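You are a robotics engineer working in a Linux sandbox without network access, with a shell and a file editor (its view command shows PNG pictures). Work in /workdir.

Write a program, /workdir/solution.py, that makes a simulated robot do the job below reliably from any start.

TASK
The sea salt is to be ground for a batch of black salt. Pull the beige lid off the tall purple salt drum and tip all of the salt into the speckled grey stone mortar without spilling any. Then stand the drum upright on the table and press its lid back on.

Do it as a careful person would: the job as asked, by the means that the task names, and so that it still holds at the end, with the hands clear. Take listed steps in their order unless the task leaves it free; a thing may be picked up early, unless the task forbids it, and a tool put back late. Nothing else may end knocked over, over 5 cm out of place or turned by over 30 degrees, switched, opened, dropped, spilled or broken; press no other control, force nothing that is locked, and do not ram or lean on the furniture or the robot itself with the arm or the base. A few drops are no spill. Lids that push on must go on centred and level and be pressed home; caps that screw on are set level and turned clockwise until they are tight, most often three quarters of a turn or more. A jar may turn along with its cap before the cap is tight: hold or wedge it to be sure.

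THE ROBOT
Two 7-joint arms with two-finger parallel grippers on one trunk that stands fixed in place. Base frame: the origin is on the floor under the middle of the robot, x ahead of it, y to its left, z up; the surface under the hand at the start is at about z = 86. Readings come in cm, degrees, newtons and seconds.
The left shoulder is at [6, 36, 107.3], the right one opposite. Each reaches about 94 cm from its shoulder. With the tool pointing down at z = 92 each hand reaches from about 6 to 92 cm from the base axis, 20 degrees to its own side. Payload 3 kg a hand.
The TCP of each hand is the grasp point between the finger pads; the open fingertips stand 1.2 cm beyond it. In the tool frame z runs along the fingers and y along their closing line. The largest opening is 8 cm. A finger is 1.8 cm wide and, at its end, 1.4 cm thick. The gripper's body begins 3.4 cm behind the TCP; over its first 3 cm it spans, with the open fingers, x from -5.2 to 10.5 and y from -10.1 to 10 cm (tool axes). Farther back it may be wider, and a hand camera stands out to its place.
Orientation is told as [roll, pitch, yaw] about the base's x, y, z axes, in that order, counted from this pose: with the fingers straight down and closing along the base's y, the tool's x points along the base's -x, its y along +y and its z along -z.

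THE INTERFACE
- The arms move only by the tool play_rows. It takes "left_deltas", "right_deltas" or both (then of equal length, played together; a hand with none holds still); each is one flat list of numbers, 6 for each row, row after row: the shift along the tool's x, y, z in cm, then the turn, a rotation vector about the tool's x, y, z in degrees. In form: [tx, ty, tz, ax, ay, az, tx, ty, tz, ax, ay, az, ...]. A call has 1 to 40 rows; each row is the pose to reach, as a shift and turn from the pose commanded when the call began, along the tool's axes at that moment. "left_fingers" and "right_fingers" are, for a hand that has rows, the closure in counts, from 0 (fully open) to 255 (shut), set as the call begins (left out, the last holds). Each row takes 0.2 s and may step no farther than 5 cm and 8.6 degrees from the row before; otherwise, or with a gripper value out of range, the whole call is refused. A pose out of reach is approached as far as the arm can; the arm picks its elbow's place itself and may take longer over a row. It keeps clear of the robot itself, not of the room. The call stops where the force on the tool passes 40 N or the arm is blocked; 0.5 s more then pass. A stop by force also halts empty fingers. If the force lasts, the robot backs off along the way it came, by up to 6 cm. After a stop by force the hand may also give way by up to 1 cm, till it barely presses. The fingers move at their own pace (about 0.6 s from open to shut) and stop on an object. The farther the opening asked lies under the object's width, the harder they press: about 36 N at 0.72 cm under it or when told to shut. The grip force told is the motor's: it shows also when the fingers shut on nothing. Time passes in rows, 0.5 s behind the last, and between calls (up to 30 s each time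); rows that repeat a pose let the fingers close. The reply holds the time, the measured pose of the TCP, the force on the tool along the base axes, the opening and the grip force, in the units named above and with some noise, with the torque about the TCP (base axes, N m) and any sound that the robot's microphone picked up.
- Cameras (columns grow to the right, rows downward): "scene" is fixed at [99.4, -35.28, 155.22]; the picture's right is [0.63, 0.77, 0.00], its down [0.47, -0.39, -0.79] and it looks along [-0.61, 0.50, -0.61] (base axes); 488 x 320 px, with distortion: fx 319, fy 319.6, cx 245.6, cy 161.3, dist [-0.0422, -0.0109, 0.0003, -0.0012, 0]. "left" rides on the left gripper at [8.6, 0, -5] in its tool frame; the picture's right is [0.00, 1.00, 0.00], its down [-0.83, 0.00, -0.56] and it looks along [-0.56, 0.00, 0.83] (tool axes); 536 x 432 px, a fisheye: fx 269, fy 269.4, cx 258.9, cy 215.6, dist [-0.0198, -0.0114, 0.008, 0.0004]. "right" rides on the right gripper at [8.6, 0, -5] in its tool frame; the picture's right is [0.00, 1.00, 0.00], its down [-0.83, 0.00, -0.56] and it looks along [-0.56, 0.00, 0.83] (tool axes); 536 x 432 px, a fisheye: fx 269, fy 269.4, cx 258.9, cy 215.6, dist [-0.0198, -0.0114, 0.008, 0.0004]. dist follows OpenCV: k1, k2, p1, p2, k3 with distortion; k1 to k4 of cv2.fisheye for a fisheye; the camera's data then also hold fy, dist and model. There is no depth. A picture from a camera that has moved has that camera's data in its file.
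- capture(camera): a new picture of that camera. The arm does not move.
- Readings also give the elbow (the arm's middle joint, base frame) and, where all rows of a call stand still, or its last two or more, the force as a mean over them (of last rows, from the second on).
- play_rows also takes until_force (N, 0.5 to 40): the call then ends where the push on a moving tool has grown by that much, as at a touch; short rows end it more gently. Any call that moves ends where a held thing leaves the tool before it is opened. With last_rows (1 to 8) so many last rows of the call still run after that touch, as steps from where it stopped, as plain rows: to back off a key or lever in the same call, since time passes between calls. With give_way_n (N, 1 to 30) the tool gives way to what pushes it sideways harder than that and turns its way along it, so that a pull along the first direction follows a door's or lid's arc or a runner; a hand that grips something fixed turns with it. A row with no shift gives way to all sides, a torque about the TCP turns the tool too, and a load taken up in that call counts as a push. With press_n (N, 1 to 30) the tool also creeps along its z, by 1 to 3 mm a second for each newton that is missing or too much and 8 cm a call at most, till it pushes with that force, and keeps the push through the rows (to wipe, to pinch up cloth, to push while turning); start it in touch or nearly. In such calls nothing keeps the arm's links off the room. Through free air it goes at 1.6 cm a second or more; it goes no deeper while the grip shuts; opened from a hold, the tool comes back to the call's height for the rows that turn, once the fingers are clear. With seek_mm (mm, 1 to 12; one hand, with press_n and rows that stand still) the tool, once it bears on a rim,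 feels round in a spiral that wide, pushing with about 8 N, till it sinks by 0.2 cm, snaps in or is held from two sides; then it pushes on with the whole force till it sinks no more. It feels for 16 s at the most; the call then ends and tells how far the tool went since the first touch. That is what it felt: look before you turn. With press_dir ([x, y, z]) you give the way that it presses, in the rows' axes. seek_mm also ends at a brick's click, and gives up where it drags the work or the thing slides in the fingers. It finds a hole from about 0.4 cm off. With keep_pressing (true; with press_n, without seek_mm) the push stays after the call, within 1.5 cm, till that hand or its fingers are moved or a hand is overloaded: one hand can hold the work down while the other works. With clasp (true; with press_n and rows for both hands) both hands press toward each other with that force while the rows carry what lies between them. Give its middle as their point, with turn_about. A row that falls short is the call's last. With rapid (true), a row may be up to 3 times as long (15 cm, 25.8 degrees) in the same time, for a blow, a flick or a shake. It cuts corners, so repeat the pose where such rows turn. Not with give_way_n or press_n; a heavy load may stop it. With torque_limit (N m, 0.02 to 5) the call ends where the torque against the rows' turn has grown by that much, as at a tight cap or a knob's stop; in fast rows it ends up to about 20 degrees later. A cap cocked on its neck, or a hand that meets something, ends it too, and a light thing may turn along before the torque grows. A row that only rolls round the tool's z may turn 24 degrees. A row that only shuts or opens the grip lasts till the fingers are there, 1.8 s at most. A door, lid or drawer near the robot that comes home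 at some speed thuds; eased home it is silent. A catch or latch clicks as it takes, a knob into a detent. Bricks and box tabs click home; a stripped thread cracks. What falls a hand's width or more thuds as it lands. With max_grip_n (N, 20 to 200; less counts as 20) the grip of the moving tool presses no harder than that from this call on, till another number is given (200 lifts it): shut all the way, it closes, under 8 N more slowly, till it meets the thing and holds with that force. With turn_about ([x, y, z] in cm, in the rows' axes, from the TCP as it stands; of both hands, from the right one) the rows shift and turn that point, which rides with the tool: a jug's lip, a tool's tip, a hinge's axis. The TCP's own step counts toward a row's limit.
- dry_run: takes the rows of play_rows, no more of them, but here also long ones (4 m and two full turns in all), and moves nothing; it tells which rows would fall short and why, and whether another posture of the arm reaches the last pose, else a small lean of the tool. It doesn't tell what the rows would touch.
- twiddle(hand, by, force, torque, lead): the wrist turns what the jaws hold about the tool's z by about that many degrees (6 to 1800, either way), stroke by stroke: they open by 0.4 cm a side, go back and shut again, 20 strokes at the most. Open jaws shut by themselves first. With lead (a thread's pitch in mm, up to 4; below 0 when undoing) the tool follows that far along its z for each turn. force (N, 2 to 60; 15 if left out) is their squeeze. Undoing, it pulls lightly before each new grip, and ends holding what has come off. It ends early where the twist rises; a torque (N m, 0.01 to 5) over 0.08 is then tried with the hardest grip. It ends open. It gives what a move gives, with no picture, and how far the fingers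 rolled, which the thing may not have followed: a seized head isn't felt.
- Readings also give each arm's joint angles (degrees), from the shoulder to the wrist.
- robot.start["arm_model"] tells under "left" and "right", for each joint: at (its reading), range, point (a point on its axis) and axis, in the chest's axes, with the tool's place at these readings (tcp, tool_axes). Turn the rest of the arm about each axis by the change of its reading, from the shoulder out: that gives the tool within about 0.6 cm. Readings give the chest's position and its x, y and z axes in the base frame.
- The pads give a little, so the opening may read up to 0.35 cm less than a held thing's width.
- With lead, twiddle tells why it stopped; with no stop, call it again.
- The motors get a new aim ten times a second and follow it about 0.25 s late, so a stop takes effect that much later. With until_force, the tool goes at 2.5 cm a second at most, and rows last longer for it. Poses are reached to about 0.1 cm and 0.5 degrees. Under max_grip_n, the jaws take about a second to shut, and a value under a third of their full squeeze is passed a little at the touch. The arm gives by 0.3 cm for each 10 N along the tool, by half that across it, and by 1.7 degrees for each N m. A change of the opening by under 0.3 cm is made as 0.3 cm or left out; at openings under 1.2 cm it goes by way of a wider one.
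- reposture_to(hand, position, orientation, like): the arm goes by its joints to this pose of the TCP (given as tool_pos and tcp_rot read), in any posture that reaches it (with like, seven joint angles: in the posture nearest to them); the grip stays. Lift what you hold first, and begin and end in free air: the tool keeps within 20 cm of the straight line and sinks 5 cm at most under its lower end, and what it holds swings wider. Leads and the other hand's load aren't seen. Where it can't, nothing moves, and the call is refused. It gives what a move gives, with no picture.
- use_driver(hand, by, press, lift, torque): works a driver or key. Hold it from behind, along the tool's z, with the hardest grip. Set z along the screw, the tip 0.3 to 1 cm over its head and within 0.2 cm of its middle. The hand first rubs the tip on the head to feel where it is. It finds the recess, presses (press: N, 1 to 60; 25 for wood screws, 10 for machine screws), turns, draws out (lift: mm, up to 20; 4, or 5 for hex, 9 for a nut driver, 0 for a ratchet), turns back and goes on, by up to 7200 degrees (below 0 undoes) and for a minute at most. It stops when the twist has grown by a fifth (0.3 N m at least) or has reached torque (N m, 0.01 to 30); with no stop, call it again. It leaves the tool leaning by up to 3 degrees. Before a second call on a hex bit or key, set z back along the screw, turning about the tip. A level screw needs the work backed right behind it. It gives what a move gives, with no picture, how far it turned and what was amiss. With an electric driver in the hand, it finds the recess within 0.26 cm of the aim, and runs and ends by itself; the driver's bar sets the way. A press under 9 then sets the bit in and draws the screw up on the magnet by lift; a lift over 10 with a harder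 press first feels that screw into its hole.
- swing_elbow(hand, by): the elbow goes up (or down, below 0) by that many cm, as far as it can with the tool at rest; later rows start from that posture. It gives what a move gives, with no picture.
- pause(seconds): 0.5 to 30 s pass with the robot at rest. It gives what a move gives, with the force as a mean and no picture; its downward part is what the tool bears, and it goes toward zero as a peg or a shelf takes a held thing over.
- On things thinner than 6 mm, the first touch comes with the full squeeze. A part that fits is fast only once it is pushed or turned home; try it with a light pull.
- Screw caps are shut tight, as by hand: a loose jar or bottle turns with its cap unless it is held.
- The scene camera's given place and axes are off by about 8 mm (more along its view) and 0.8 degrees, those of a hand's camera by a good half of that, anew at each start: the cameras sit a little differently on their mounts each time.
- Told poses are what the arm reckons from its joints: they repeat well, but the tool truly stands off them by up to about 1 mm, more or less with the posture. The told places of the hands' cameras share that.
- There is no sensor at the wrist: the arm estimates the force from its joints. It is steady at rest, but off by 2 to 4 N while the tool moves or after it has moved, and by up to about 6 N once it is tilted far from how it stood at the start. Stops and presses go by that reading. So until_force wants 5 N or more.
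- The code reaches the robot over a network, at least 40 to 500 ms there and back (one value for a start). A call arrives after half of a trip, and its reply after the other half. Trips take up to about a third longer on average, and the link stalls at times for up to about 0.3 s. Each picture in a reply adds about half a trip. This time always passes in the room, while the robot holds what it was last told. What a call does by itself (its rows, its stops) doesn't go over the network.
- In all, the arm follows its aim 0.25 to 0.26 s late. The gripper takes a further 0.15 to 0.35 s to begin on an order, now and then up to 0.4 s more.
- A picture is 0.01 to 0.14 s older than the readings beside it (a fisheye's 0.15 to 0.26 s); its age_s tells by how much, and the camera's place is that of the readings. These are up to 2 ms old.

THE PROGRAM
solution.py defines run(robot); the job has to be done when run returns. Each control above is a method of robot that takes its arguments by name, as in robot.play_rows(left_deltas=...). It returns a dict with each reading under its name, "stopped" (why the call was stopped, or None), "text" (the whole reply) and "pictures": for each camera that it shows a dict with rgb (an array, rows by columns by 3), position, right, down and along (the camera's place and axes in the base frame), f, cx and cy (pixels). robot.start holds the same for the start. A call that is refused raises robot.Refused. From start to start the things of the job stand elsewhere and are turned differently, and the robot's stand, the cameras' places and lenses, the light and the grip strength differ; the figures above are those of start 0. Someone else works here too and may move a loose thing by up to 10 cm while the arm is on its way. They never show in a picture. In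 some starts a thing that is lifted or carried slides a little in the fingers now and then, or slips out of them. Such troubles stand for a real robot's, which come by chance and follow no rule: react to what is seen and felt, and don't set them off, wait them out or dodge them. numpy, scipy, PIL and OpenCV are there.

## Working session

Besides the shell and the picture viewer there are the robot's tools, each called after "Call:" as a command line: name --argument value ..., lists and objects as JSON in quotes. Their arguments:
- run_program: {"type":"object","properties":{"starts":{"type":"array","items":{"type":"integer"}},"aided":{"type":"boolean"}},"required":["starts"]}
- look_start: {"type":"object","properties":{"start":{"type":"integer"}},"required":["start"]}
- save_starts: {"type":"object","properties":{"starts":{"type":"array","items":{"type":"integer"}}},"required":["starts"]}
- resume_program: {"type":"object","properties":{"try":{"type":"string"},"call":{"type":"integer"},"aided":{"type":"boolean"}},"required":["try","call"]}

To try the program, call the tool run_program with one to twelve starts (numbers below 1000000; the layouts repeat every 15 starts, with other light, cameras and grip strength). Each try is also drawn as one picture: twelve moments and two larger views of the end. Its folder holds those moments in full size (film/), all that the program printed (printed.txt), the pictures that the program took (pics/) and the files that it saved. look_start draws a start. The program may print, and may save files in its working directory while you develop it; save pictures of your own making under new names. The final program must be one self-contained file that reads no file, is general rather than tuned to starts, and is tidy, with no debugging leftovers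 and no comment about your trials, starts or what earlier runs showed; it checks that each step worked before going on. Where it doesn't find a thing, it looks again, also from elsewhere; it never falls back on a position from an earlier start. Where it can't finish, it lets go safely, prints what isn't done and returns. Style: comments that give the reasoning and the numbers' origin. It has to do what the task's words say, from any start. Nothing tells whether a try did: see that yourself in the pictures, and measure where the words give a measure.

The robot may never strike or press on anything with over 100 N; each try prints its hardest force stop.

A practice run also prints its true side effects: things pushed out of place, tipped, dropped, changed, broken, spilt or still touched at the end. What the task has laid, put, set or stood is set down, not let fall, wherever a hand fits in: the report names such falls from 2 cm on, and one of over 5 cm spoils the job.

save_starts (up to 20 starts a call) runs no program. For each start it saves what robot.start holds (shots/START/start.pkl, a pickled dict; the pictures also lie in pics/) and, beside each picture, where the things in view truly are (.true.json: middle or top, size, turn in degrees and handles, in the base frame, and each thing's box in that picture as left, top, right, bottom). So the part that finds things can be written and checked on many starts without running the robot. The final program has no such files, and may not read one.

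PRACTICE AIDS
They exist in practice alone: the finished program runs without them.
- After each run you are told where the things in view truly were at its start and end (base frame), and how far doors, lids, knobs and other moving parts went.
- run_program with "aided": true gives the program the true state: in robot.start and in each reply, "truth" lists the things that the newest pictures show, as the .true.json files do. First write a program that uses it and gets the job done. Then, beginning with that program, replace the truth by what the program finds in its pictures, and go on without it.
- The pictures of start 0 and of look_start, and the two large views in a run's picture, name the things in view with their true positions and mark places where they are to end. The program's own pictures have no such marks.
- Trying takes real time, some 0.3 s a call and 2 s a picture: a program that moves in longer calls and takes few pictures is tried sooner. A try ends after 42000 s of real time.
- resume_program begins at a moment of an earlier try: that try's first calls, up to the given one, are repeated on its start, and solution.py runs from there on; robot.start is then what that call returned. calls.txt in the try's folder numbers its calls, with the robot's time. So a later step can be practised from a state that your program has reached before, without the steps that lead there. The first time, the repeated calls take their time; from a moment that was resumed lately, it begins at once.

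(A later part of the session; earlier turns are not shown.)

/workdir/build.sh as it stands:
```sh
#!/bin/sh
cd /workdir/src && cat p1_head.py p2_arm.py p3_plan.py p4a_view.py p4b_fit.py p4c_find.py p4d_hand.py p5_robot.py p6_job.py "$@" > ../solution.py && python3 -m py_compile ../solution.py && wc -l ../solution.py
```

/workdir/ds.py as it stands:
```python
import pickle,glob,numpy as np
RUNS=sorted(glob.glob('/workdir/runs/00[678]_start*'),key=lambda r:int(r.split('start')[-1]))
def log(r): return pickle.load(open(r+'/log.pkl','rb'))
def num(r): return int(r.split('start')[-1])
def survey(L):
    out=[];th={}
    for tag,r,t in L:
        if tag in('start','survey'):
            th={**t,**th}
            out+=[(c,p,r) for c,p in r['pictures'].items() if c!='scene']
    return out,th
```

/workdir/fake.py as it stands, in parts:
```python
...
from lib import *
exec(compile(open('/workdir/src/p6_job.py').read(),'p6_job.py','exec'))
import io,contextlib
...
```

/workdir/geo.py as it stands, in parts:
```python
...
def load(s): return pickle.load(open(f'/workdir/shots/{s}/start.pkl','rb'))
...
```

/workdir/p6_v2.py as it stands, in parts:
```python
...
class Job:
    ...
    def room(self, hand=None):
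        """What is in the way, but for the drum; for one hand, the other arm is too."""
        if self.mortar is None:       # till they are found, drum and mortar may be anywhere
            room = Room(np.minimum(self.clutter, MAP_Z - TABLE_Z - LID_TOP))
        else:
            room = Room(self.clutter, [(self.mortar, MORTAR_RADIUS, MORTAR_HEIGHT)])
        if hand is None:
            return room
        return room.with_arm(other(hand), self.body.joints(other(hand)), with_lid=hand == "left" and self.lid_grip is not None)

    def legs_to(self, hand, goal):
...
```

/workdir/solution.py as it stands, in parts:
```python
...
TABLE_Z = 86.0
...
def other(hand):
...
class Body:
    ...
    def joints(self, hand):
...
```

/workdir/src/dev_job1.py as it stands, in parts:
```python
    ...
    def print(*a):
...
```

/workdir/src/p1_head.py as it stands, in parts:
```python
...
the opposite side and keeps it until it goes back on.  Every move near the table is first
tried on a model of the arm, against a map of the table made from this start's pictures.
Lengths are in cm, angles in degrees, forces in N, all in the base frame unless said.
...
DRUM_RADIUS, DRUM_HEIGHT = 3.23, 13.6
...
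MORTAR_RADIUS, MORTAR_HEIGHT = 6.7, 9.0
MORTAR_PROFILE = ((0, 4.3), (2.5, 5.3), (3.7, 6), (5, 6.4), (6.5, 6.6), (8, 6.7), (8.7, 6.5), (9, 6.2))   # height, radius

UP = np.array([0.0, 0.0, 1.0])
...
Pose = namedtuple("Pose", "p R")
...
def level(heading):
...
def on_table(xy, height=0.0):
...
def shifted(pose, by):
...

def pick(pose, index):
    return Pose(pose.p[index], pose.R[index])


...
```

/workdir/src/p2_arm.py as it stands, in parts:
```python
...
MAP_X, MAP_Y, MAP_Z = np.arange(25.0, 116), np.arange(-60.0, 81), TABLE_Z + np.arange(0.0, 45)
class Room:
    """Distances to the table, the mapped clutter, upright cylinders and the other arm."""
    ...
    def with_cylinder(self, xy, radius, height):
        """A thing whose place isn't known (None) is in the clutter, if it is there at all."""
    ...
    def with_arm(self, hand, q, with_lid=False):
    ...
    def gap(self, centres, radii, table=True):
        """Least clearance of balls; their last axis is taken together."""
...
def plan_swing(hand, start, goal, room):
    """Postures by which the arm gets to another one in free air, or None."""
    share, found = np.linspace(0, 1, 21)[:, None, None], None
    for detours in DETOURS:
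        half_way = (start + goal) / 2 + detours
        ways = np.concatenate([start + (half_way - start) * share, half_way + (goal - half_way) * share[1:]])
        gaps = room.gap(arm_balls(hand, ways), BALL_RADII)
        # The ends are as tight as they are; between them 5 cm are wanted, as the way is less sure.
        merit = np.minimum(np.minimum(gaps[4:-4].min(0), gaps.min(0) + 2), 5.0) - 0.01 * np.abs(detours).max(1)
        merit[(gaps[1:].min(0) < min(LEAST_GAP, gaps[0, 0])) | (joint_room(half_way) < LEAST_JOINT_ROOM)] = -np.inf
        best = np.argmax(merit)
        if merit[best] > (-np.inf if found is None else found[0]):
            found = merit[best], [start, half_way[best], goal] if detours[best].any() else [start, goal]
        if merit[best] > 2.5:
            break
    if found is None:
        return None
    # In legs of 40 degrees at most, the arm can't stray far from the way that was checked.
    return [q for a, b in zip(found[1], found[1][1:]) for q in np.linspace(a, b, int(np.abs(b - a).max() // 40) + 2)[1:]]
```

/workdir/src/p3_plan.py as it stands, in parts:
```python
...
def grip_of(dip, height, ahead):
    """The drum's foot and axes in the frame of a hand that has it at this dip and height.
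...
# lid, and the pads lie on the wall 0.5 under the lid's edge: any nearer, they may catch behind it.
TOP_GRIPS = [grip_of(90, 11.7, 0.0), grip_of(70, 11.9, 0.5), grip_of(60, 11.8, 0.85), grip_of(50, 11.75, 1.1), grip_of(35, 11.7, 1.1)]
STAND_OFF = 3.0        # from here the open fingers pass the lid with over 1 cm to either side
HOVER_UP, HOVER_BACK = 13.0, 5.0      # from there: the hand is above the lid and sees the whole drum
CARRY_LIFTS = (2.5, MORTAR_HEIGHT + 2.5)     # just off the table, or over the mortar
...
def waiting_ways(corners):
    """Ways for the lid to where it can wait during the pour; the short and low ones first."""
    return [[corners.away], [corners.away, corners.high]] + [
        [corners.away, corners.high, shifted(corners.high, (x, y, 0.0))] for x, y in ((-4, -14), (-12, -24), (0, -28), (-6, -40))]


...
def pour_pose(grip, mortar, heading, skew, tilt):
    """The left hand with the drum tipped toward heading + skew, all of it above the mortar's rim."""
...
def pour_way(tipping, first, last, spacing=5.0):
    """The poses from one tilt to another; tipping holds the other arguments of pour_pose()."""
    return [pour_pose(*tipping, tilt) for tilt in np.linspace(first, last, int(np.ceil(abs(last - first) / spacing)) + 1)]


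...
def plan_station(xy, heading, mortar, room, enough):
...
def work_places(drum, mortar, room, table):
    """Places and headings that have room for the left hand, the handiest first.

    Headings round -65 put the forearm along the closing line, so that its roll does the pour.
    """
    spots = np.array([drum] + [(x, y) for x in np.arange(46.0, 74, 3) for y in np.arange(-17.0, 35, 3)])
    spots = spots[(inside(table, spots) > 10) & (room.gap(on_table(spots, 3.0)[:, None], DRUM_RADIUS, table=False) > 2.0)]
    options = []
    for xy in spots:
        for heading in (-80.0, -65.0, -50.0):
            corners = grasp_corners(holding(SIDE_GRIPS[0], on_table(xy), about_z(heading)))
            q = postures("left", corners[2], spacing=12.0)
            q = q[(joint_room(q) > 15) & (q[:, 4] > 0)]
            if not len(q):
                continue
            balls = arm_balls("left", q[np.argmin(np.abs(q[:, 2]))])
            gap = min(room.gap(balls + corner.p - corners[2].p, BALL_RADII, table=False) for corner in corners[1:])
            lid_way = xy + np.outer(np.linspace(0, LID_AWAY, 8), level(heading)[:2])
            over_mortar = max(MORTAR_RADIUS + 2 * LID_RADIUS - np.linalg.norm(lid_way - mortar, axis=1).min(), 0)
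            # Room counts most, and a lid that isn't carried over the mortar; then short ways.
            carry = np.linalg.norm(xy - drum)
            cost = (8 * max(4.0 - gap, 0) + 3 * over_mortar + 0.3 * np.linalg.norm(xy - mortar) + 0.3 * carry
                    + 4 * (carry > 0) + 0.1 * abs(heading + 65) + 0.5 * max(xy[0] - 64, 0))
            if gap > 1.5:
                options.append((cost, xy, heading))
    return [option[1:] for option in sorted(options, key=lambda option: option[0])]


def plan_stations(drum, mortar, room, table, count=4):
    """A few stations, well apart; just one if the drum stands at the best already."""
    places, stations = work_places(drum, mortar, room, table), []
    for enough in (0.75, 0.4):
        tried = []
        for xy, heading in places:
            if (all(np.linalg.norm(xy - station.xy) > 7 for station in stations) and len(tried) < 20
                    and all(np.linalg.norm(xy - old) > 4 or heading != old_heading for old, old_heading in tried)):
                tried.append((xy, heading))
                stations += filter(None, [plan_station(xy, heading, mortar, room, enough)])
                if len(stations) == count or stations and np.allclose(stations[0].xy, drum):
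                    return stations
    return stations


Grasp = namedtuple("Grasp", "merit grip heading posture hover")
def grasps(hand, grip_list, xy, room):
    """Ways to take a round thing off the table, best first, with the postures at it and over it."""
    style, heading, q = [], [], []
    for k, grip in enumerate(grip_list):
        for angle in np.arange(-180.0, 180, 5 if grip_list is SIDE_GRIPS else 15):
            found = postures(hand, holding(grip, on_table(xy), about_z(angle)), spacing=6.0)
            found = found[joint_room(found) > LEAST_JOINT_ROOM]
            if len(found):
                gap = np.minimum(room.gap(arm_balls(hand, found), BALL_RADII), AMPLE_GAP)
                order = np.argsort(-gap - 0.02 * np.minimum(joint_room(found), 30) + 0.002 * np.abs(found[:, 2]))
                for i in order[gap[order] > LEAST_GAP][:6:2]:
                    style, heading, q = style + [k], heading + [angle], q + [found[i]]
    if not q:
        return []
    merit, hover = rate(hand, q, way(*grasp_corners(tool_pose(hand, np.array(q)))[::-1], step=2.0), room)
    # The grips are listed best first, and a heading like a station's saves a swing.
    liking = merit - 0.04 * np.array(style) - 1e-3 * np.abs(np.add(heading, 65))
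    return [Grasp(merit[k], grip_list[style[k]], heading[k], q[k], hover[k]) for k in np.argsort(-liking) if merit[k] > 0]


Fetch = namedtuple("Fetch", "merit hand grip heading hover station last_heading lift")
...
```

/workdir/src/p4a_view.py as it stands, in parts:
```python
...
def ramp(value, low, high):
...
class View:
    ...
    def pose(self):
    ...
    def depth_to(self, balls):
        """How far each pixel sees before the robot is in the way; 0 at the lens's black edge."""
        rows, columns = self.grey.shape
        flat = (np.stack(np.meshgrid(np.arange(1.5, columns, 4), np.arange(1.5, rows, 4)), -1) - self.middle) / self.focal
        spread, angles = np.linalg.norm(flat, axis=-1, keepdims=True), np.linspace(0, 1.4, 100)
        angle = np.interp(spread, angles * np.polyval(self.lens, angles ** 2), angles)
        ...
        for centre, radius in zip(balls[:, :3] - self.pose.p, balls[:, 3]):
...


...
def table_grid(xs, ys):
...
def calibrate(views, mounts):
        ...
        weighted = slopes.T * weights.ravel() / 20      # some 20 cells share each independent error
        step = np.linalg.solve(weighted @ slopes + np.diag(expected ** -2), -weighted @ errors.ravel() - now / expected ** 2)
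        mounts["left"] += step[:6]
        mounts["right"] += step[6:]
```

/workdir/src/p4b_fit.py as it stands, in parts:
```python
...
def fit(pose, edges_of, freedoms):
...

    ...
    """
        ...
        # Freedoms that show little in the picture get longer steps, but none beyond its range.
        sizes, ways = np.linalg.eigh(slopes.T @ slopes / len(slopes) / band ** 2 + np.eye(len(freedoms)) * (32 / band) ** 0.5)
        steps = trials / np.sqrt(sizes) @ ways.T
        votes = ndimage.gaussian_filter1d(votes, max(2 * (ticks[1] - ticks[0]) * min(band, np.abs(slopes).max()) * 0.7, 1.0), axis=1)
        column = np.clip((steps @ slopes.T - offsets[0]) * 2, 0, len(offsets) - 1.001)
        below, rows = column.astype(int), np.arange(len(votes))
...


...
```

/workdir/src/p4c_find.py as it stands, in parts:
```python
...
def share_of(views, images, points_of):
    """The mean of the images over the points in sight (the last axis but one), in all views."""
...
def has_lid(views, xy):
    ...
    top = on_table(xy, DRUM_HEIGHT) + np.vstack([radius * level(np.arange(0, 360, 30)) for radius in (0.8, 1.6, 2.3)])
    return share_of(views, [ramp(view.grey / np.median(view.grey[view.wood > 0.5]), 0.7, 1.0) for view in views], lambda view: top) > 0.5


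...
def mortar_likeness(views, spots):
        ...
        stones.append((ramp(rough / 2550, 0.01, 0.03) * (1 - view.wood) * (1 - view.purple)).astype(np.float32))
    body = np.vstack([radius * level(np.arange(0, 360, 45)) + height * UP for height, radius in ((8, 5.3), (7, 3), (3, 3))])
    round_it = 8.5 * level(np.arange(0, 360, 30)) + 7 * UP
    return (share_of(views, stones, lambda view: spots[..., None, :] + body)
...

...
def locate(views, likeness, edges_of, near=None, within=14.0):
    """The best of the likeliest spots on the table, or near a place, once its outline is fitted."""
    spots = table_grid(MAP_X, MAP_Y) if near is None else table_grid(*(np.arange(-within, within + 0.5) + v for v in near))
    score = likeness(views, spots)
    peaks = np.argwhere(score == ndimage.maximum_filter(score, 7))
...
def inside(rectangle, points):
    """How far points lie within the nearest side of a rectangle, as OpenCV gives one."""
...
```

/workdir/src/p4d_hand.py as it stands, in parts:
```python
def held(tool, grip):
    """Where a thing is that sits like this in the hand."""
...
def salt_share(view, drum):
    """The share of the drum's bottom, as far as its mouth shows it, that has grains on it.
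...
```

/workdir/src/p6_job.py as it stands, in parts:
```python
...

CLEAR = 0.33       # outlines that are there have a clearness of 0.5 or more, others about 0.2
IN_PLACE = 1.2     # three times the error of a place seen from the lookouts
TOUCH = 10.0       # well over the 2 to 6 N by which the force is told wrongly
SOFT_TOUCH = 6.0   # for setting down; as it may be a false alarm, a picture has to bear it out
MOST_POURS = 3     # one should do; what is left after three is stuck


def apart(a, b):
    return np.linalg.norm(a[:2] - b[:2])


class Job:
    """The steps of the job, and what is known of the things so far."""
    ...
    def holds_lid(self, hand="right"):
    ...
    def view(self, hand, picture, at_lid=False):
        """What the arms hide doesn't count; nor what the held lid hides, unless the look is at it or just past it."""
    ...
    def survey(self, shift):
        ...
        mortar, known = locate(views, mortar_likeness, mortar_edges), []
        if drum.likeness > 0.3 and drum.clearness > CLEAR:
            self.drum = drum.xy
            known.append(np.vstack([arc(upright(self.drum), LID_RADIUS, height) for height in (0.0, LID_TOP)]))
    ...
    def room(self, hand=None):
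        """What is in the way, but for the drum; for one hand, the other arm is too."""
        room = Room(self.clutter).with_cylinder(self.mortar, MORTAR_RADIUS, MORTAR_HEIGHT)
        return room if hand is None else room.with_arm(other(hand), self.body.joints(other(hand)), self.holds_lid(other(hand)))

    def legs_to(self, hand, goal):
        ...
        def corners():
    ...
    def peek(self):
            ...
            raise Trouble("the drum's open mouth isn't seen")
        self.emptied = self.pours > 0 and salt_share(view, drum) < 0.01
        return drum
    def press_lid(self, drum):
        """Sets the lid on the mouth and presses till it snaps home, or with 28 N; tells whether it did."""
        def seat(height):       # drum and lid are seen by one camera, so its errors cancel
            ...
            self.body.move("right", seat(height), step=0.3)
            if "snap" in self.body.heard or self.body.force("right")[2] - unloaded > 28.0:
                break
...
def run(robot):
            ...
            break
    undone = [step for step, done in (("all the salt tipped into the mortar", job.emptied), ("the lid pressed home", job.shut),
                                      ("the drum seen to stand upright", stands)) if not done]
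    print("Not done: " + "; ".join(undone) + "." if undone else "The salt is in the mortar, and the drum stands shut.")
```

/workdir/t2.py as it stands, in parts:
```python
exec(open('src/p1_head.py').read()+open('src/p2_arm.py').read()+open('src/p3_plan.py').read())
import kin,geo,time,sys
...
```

```bash
cd /workdir && cat > c37.py <<'E'
from lib import *
cl,table,D,M,*_=pickle.load(open('maps.pkl','rb'))[8];print(table)
for M in([53,14],[53.4,13.6],[52.6,14.4],[50,17],[56,10]):
    M=np.array(M,float);room=Room(cl).with_cylinder(M,MORTAR_RADIUS,9);P=work_places(D,M,room,table);t=time.time()
    S=plan_stations(D,M,room,table);t=time.time()-t
    ok=[(k,tuple(xy),h) for k,(xy,h) in enumerate(P) if plan_station(xy,h,M,room,.4)]
    print(M,len(P),len(S),f'{t:.1f}s',len(ok),[(k,*map(int,xy),int(h)) for k,xy,h in ok[:8]])
E
OMP_NUM_THREADS=1 python3 c37.py
```

```text
((75.0, 10.0), (140.0, 80.0), 90.0)
[53. 14.] 119 0 0.2s 31 [(8, 64, 25, -80), (12, 67, 22, -80), (72, 61, 28, -80), (75, 73, 13, -80), (78, 55, 31, -65), (88, 58, 31, -80), (89, 58, 28, -80), (90, 61, 25, -80)]
[53.4 13.6] 124 0 0.2s 34 [(12, 67, 22, -80), (22, 64, 25, -80), (74, 61, 28, -80), (78, 73, 13, -80), (79, 55, 31, -65), (83, 67, 19, -80), (89, 61, 25, -80), (91, 61, 25, -65)]
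[52.6 14.4] 118 0 0.2s 29 [(8, 67, 22, -80), (9, 64, 25, -80), (69, 61, 28, -80), (73, 73, 13, -80), (77, 55, 31, -65), (84, 58, 31, -80), (85, 58, 28, -80), (90, 64, 22, -80)]
[50. 17.] 115 1 0.4s 22 [(10, 64, 25, -80), (11, 73, 13, -80), (24, 61, 28, -80), (56, 67, 22, -80), (79, 58, 31, -80), (81, 70, 16, -80), (87, 70, 13, -80), (93, 55, 34, -80)]
[56. 10.] 160 0 0.2s 51 [(17, 67, 22, -80), (56, 61, 25, -65), (76, 64, 25, -80), (79, 46, 34, -80), (83, 52, 34, -65), (84, 46, 34, -65), (87, 64, 22, -80), (88, 49, 34, -65)]
```

```bash
cd /workdir && python3 - <<'E'
def sub(p,a,b):
    s=open(p).read();assert s.count(a)==1,(p,a,s.count(a));open(p,'w').write(s.replace(a,b))
sub('src/p3_plan.py','''    for enough in (0.75, 0.4):
        tried = []
        for xy, heading in places:
            if (all(np.linalg.norm(xy - station.xy) > 7 for station in stations) and len(tried) < 20
                    and all(np.linalg.norm(xy - old) > 4 or heading != old_heading for old, old_heading in tried)):
''','''    # Each place takes a while to plan, so all are tried only if the 20 handiest, 4 cm apart, give too few.
    for enough, most, spacing in ((0.75, 20, 4.0), (0.4, 20, 4.0), (0.4, len(places), 0.0)):
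        tried = []
        for xy, heading in places:
            if (all(apart(xy, station.xy) > 7 for station in stations) and len(tried) < most
                    and all(apart(xy, old) > spacing or heading != old_heading for old, old_heading in tried)):
''')
sub('src/p6_job.py','''def apart(a, b):
    return np.linalg.norm(a[:2] - b[:2])


''','')
sub('src/p1_head.py','''def pick(pose, index):
    return Pose(pose.p[index], pose.R[index])
''','''def apart(a, b):
    return np.linalg.norm(a[:2] - b[:2])
''')
sub('src/p1_head.py','''MORTAR_PROFILE = ((0, 4.3), (2.5, 5.3), (3.7, 6), (5, 6.4), (6.5, 6.6), (8, 6.7), (8.7, 6.5), (9, 6.2))   # height, radius
''','''# The mortar's outside, as heights and radii.
MORTAR_PROFILE = ((0, 4.3), (2.5, 5.3), (3.7, 6), (5, 6.4), (6.5, 6.6), (8, 6.7), (8.7, 6.5), (9, 6.2))
''')
sub('src/p1_head.py',"made from this start's pictures.","made from the hands' pictures.")
sub('src/p2_arm.py','''    return [q for a, b in zip(found[1], found[1][1:]) for q in np.linspace(a, b, int(np.abs(b - a).max() // 40) + 2)[1:]]
''','''    _, corners = found
    return [q for a, b in zip(corners, corners[1:]) for q in np.linspace(a, b, int(np.abs(b - a).max() // 40) + 2)[1:]]
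''')
sub('src/p3_plan.py','''TOP_GRIPS = [grip_of(90, 11.7, 0.0), grip_of(70, 11.9, 0.5), grip_of(60, 11.8, 0.85), grip_of(50, 11.75, 1.1), grip_of(35, 11.7, 1.1)]
''','''TOP_GRIPS = [grip_of(90, 11.7, 0.0), grip_of(70, 11.9, 0.5), grip_of(60, 11.8, 0.85),
             grip_of(50, 11.75, 1.1), grip_of(35, 11.7, 1.1)]
''')
sub('src/p3_plan.py','''    return [[corners.away], [corners.away, corners.high]] + [
        [corners.away, corners.high, shifted(corners.high, (x, y, 0.0))] for x, y in ((-4, -14), (-12, -24), (0, -28), (-6, -40))]
''','''    asides = [shifted(corners.high, (x, y, 0.0)) for x, y in ((-4, -14), (-12, -24), (0, -28), (-6, -40))]
    return [[corners.away], [corners.away, corners.high]] + [[corners.away, corners.high, aside] for aside in asides]
''')
sub('src/p3_plan.py','''    return [pour_pose(*tipping, tilt) for tilt in np.linspace(first, last, int(np.ceil(abs(last - first) / spacing)) + 1)]
''','''    count = int(np.ceil(abs(last - first) / spacing)) + 1
    return [pour_pose(*tipping, tilt) for tilt in np.linspace(first, last, count)]
''')
sub('src/p3_plan.py','''    spots = spots[(inside(table, spots) > 10) & (room.gap(on_table(spots, 3.0)[:, None], DRUM_RADIUS, table=False) > 2.0)]
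''','''    gaps = room.gap(on_table(spots, 3.0)[:, None], DRUM_RADIUS, table=False)
    spots = spots[(inside(table, spots) > 10) & (gaps > 2.0)]
''')
sub('src/p3_plan.py','''    return [Grasp(merit[k], grip_list[style[k]], heading[k], q[k], hover[k]) for k in np.argsort(-liking) if merit[k] > 0]
''','''    return [Grasp(merit[k], grip_list[style[k]], heading[k], q[k], hover[k])
            for k in np.argsort(-liking) if merit[k] > 0]
''')
sub('src/p4a_view.py','''        flat = (np.stack(np.meshgrid(np.arange(1.5, columns, 4), np.arange(1.5, rows, 4)), -1) - self.middle) / self.focal
''','''        pixels = np.stack(np.meshgrid(np.arange(1.5, columns, 4), np.arange(1.5, rows, 4)), -1)
        flat = (pixels - self.middle) / self.focal
''')
sub('src/p4a_view.py','''        step = np.linalg.solve(weighted @ slopes + np.diag(expected ** -2), -weighted @ errors.ravel() - now / expected ** 2)
''','''        step = np.linalg.solve(weighted @ slopes + np.diag(expected ** -2),
                               -weighted @ errors.ravel() - now / expected ** 2)
''')
sub('src/p4b_fit.py','''        sizes, ways = np.linalg.eigh(slopes.T @ slopes / len(slopes) / band ** 2 + np.eye(len(freedoms)) * (32 / band) ** 0.5)
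''','''        showing = slopes.T @ slopes / len(slopes) / band ** 2
        sizes, ways = np.linalg.eigh(showing + np.eye(len(freedoms)) * (32 / band) ** 0.5)
''')
sub('src/p4b_fit.py','''        votes = ndimage.gaussian_filter1d(votes, max(2 * (ticks[1] - ticks[0]) * min(band, np.abs(slopes).max()) * 0.7, 1.0), axis=1)
''','''        # The votes are smeared over most of a step (in half pixels), so that no edge falls between two.
        smear = 0.7 * 2 * (ticks[1] - ticks[0]) * min(band, np.abs(slopes).max())
        votes = ndimage.gaussian_filter1d(votes, max(smear, 1.0), axis=1)
''')
sub('src/p4c_find.py','''    return share_of(views, [ramp(view.grey / np.median(view.grey[view.wood > 0.5]), 0.7, 1.0) for view in views], lambda view: top) > 0.5
''','''    bright = [ramp(view.grey / np.median(view.grey[view.wood > 0.5]), 0.7, 1.0) for view in views]
    return share_of(views, bright, lambda view: top) > 0.5
''')
sub('src/p4c_find.py','''    body = np.vstack([radius * level(np.arange(0, 360, 45)) + height * UP for height, radius in ((8, 5.3), (7, 3), (3, 3))])
''','''    ring = level(np.arange(0, 360, 45))
    body = np.vstack([radius * ring + height * UP for height, radius in ((8, 5.3), (7, 3), (3, 3))])
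''')
sub('src/p4c_find.py','''    spots = table_grid(MAP_X, MAP_Y) if near is None else table_grid(*(np.arange(-within, within + 0.5) + v for v in near))
''','''    spots = table_grid(*((MAP_X, MAP_Y) if near is None else near[:, None] + np.arange(-within, within + 0.5)))
''')
sub('src/p6_job.py','''        return room if hand is None else room.with_arm(other(hand), self.body.joints(other(hand)), self.holds_lid(other(hand)))
''','''        if hand is None:
            return room
        return room.with_arm(other(hand), self.body.joints(other(hand)), self.holds_lid(other(hand)))
''')
sub('src/p6_job.py','''    undone = [step for step, done in (("all the salt tipped into the mortar", job.emptied), ("the lid pressed home", job.shut),
                                      ("the drum seen to stand upright", stands)) if not done]
''','''    steps = {"all the salt tipped into the mortar": job.emptied, "the lid pressed home": job.shut,
             "the drum seen to stand upright": stands}
    undone = [step for step, done in steps.items() if not done]
''')
E
./build.sh && awk 'length>120{print FILENAME":"FNR}' solution.py; OMP_NUM_THREADS=1 python3 - <<'E'
from lib import *
maps=pickle.load(open('maps.pkl','rb'))
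cl,table,D,M,*_=maps[8]
for M in([53,14],[56,10]):
    M=np.array(M,float);room=Room(cl).with_cylinder(M,MORTAR_RADIUS,9);t=time.time();S=plan_stations(D,M,room,table);print(len(S),time.time()-t)
E
(for d in 0 2 3; do OMP_NUM_THREADS=1 python3 fake.py 0 $d; done > o0.txt 2>&1 & for d in 0 2 3; do OMP_NUM_THREADS=1 python3 fake.py 1 $d; done > o1.txt 2>&1; wait); cat o0.txt o1.txt | wc -l;  cat o0.txt o1.txt | grep -v "s OK" | cut -c1-250; cat o0.txt o1.txt | awk -F'|' '{split($2,a," "); if (a[1]<1.0) print}' | cut -c1-200; cat o0.txt o1.txt | grep -o " [0-9]*s " | sort -n | tail -3
```

```text
1657 ../solution.py
4 1.2998383045196533
4 1.6332907676696777
78
4 [95. 10.] [81. 35.] 3s OK  29 | 0.4 left:fetch_drum/grasp/close_on_drum/set_fingers | 18 right:survey/swing/swing | 14 left:fetch_drum/feel_along
19 [95. 10.] [81. 35.] 3s OK  29 | 0.3 left:fetch_drum/feel_along | 18 right:survey/swing/swing | 15 left:fetch_drum/feel_along
12 [84.  2.] [52. 13.] 3s OK  20 | 0.3 left:fetch_drum/feel_along | 18 right:shut_drum/press_lid | 8 right:withdraw
 5s 
 5s 
 7s 
```

```bash
cd /workdir && grep -n -B3 -A2 "^# ------" solution.py | grep -v "^--" | cut -c1-110 | head -90; tail -22 solution.py; grep -n "open(\|import \|print(" solution.py; sed -n '/def lower_drum/,/def stand_drum/p' solution.py
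```

```text
35-    """The job can't go on; the message says why."""
36-
37-
38:# ---------------------------------------------------------------------------- poses
39-
40-# A place p and axes R (as columns); both may carry leading axes for many poses at once.
112-    return poses
113-
114-
115:# ---------------------------------------------------------------------------- the arms
116-
117-# The right arm, with the link lengths and ranges of robot.start["arm_model"].  The left
238-    return np.stack(path, 1), ease
239-
240-
241:# ---------------------------------------------------------------------------- clearance
242-
243-# The part of the room that is mapped, in cells of 1 cm: all that the hands can get near.
340-    return [q for a, b in zip(corners, corners[1:]) for q in np.linspace(a, b, int(np.abs(b - a).max() // 
341-
342-
343:# ---------------------------------------------------------------------------- planning
344-
345-def grip_of(dip, height, ahead):
633-    return best
634-
635-
636:# ---------------------------------------------------------------------------- pictures
637-
638-FAR = 200.0
753-        mounts["right"] += step[6:]
754-
755-
756:# ---------------------------------------------------------------------------- edges
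757-
758-# Points in order along an edge, with the image's values higher to the left of the way as
830-    return Pose(on_table(xy), np.eye(3))
831-
832-
833:# ---------------------------------------------------------------------------- the things
834-
835-def lid_edges(view, pose):
1064-    return np.mean(view.at(np.abs(blurred(view.grey, 0.5) - around) / np.maximum(around, 30), bottom) > 0
1065-
1066-
1067:# ---------------------------------------------------------------------------- the robot
1068-
1069-HANDS = ("left", "right")
1146-        return self.robot.capture(camera=camera)["pictures"][camera]
1147-
1148-
1149:# ---------------------------------------------------------------------------- the job
1150-
1151-# Places, headings and dips from which the hands' cameras see the table from four sides.
                self.take_stock()
                step()
            except Trouble as trouble:
                print(f"Trouble: {trouble}.")


def run(robot):
    job, stands = Job(robot), False
    for shift in LOOKOUT_SHIFTS:
        try:
            job.do_round(shift)
            stands = True
            break
        except Trouble as trouble:
            print(f"Trouble: {trouble}.")
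        job.put_in_order(for_good=shift == LOOKOUT_SHIFTS[-1])
        if job.landing is not None:       # the drum can't be set down, and mustn't be dropped
            break
    steps = {"all the salt tipped into the mortar": job.emptied, "the lid pressed home": job.shut,
             "the drum seen to stand upright": stands}
    undone = [step for step, done in steps.items() if not done]
    print("Not done: " + "; ".join(undone) + "." if undone else "The salt is in the mortar, and the drum stands shut.")
8:import warnings
9:from collections import namedtuple
10:from functools import partial
12:import cv2
13:import numpy as np
14:from scipy import ndimage
15:from scipy.spatial.transform import Rotation
1639:                print(f"Trouble: {trouble}.")
1650:            print(f"Trouble: {trouble}.")
1657:    print("Not done: " + "; ".join(undone) + "." if undone else "The salt is in the mortar, and the drum stands shut.")
    def lower_drum(self, xy, heading, height):
        """Lowers the drum till the table bears it; tells whether it does, or else goes up again."""
        def over(height):
            return holding(self.grip, on_table(xy, height), about_z(heading))

        hand = self.holder
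        self.body.move(hand, over(height), step=2.0)
        self.check_grip()
        self.body.move(hand, over(height), over(min(height, 3.5)), until_force=TOUCH)
        for depth in (1.0, 2.0, 3.0):        # the drum may slide on the way, and the force told may jump
            touched = self.body.move(hand, over(-depth), step=0.3, until_force=SOFT_TOUCH)
            self.check_grip()
            foot = held(self.body.pose(hand), self.grip).p
            # A picture may mislead too: a hand that is still stopped at the last try, as low as
            # it was when it took the drum up, has brought it down on the table.
            if depth == 3.0 and foot[2] > TABLE_Z + 0.6:
                foot = held(self.body.pose(hand), self.first_grip).p
            if touched and foot[2] < TABLE_Z + 0.6:
                self.drum, self.landing = foot[:2], None
                self.ways_out[hand] = grasp_corners(self.body.commanded[hand])[1::-1]
                return True
        self.body.move(hand, over(height))
        return False

    def stand_drum(self):
```

```bash
cd /workdir && cat runs/02[256]_*/detail.txt | grep "survey locate" | sed 's/.*\] //; s/)//' | awk 'NR%2{print "drum",$0;next}{print "mortar",$0}' | awk '{n[$1]++; if(!($1 in a)||$2<a[$1])a[$1]=$2; if(!($1 in b)||$3<b[$1])b[$1]=$3} END{for(k in n)print k,n[k],a[k],b[k]}'; cat runs/02[256]_*/detail.txt | grep "aim_pour/find_mortar locate" | sed 's/.*\] //; s/)//' | sort -n | head -4;  cat runs/02[256]_*/detail.txt | grep "aim_pour/find_mortar locate" | sed 's/.*\] //; s/)//' | sort -n -k2 | head -4
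```

```text
mortar 39 0.641 0.841
drum 39 0.459 0.638
0.697 0.829
0.730 0.512
0.748 0.806
0.753 0.815
0.858 0.439
0.840 0.445
0.838 0.478
0.843 0.492
```

```bash
cd /workdir && python3 - <<'E'
def sub(p,a,b):
    s=open(p).read();assert s.count(a)==1,(p,a,s.count(a));open(p,'w').write(s.replace(a,b))
sub('src/p4d_hand.py','def held(tool, grip):','# ---------------------------------------------------------------------------- things in a hand\n\ndef held(tool, grip):')
J='src/p6_job.py'
sub(J,'''CLEAR = 0.33       # outlines that are there have a clearness of 0.5 or more, others about 0.2
''','''CLEAR = 0.33       # outlines that are there have a clearness of 0.45 or more, others about 0.2
''')
sub(J,'''MOST_POURS = 3     # one should do; what is left after three is stuck
''','''HARDEST_PRESS = 28.0    # push fits take up to 25 N; one step more stays under the arm's own stop at 40
ON_TABLE = 0.6     # the held drum's foot is no higher when the table bears it: twice a grip's error
BARE = 0.01        # twice the share of the drum's bottom on which a dark picture's noise passes for salt
MOST_POURS = 3     # one should do; what is left after three is stuck
''')
sub(J,'''        if drum.likeness > 0.3 and drum.clearness > CLEAR:
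''','''        # Each has to show about two thirds of what it does at worst: the drum with its white
        # label in view has a likeness of 0.45, the mortar one of 0.65 and a clearness of 0.85.
        if drum.likeness > 0.3 and drum.clearness > CLEAR:
''')
sub(J,"foot[2] > TABLE_Z + 0.6:","foot[2] > TABLE_Z + ON_TABLE:")
sub(J,"foot[2] < TABLE_Z + 0.6:","foot[2] < TABLE_Z + ON_TABLE:")
sub(J,"salt_share(view, drum) < 0.01","salt_share(view, drum) < BARE")
sub(J,"- unloaded > 28.0:","- unloaded > HARDEST_PRESS:")
sub(J,'''presses till it snaps home, or with 28 N; tells whether it did."""''','''presses it, ever harder; tells whether it was heard to snap home."""''')
E
./build.sh && awk 'length>120{print FILENAME":"FNR}' solution.py; cp solution.py solution_v4.py; OMP_NUM_THREADS=1 python3 fake.py 0 0 | cut -c1-40 | head -3; md5sum solution.py
```

```text
1664 ../solution.py
0 [61. 12.] [57. 28.] 3s OK  26 | 1.5 le
2 [60. -4.] [72. 20.] 2s OK  23 | 1.5 le
4 [95. 10.] [81. 35.] 3s OK  29 | 0.4 le
42a6476c8a5a2a909ef1c36df3158be9  solution.py
```

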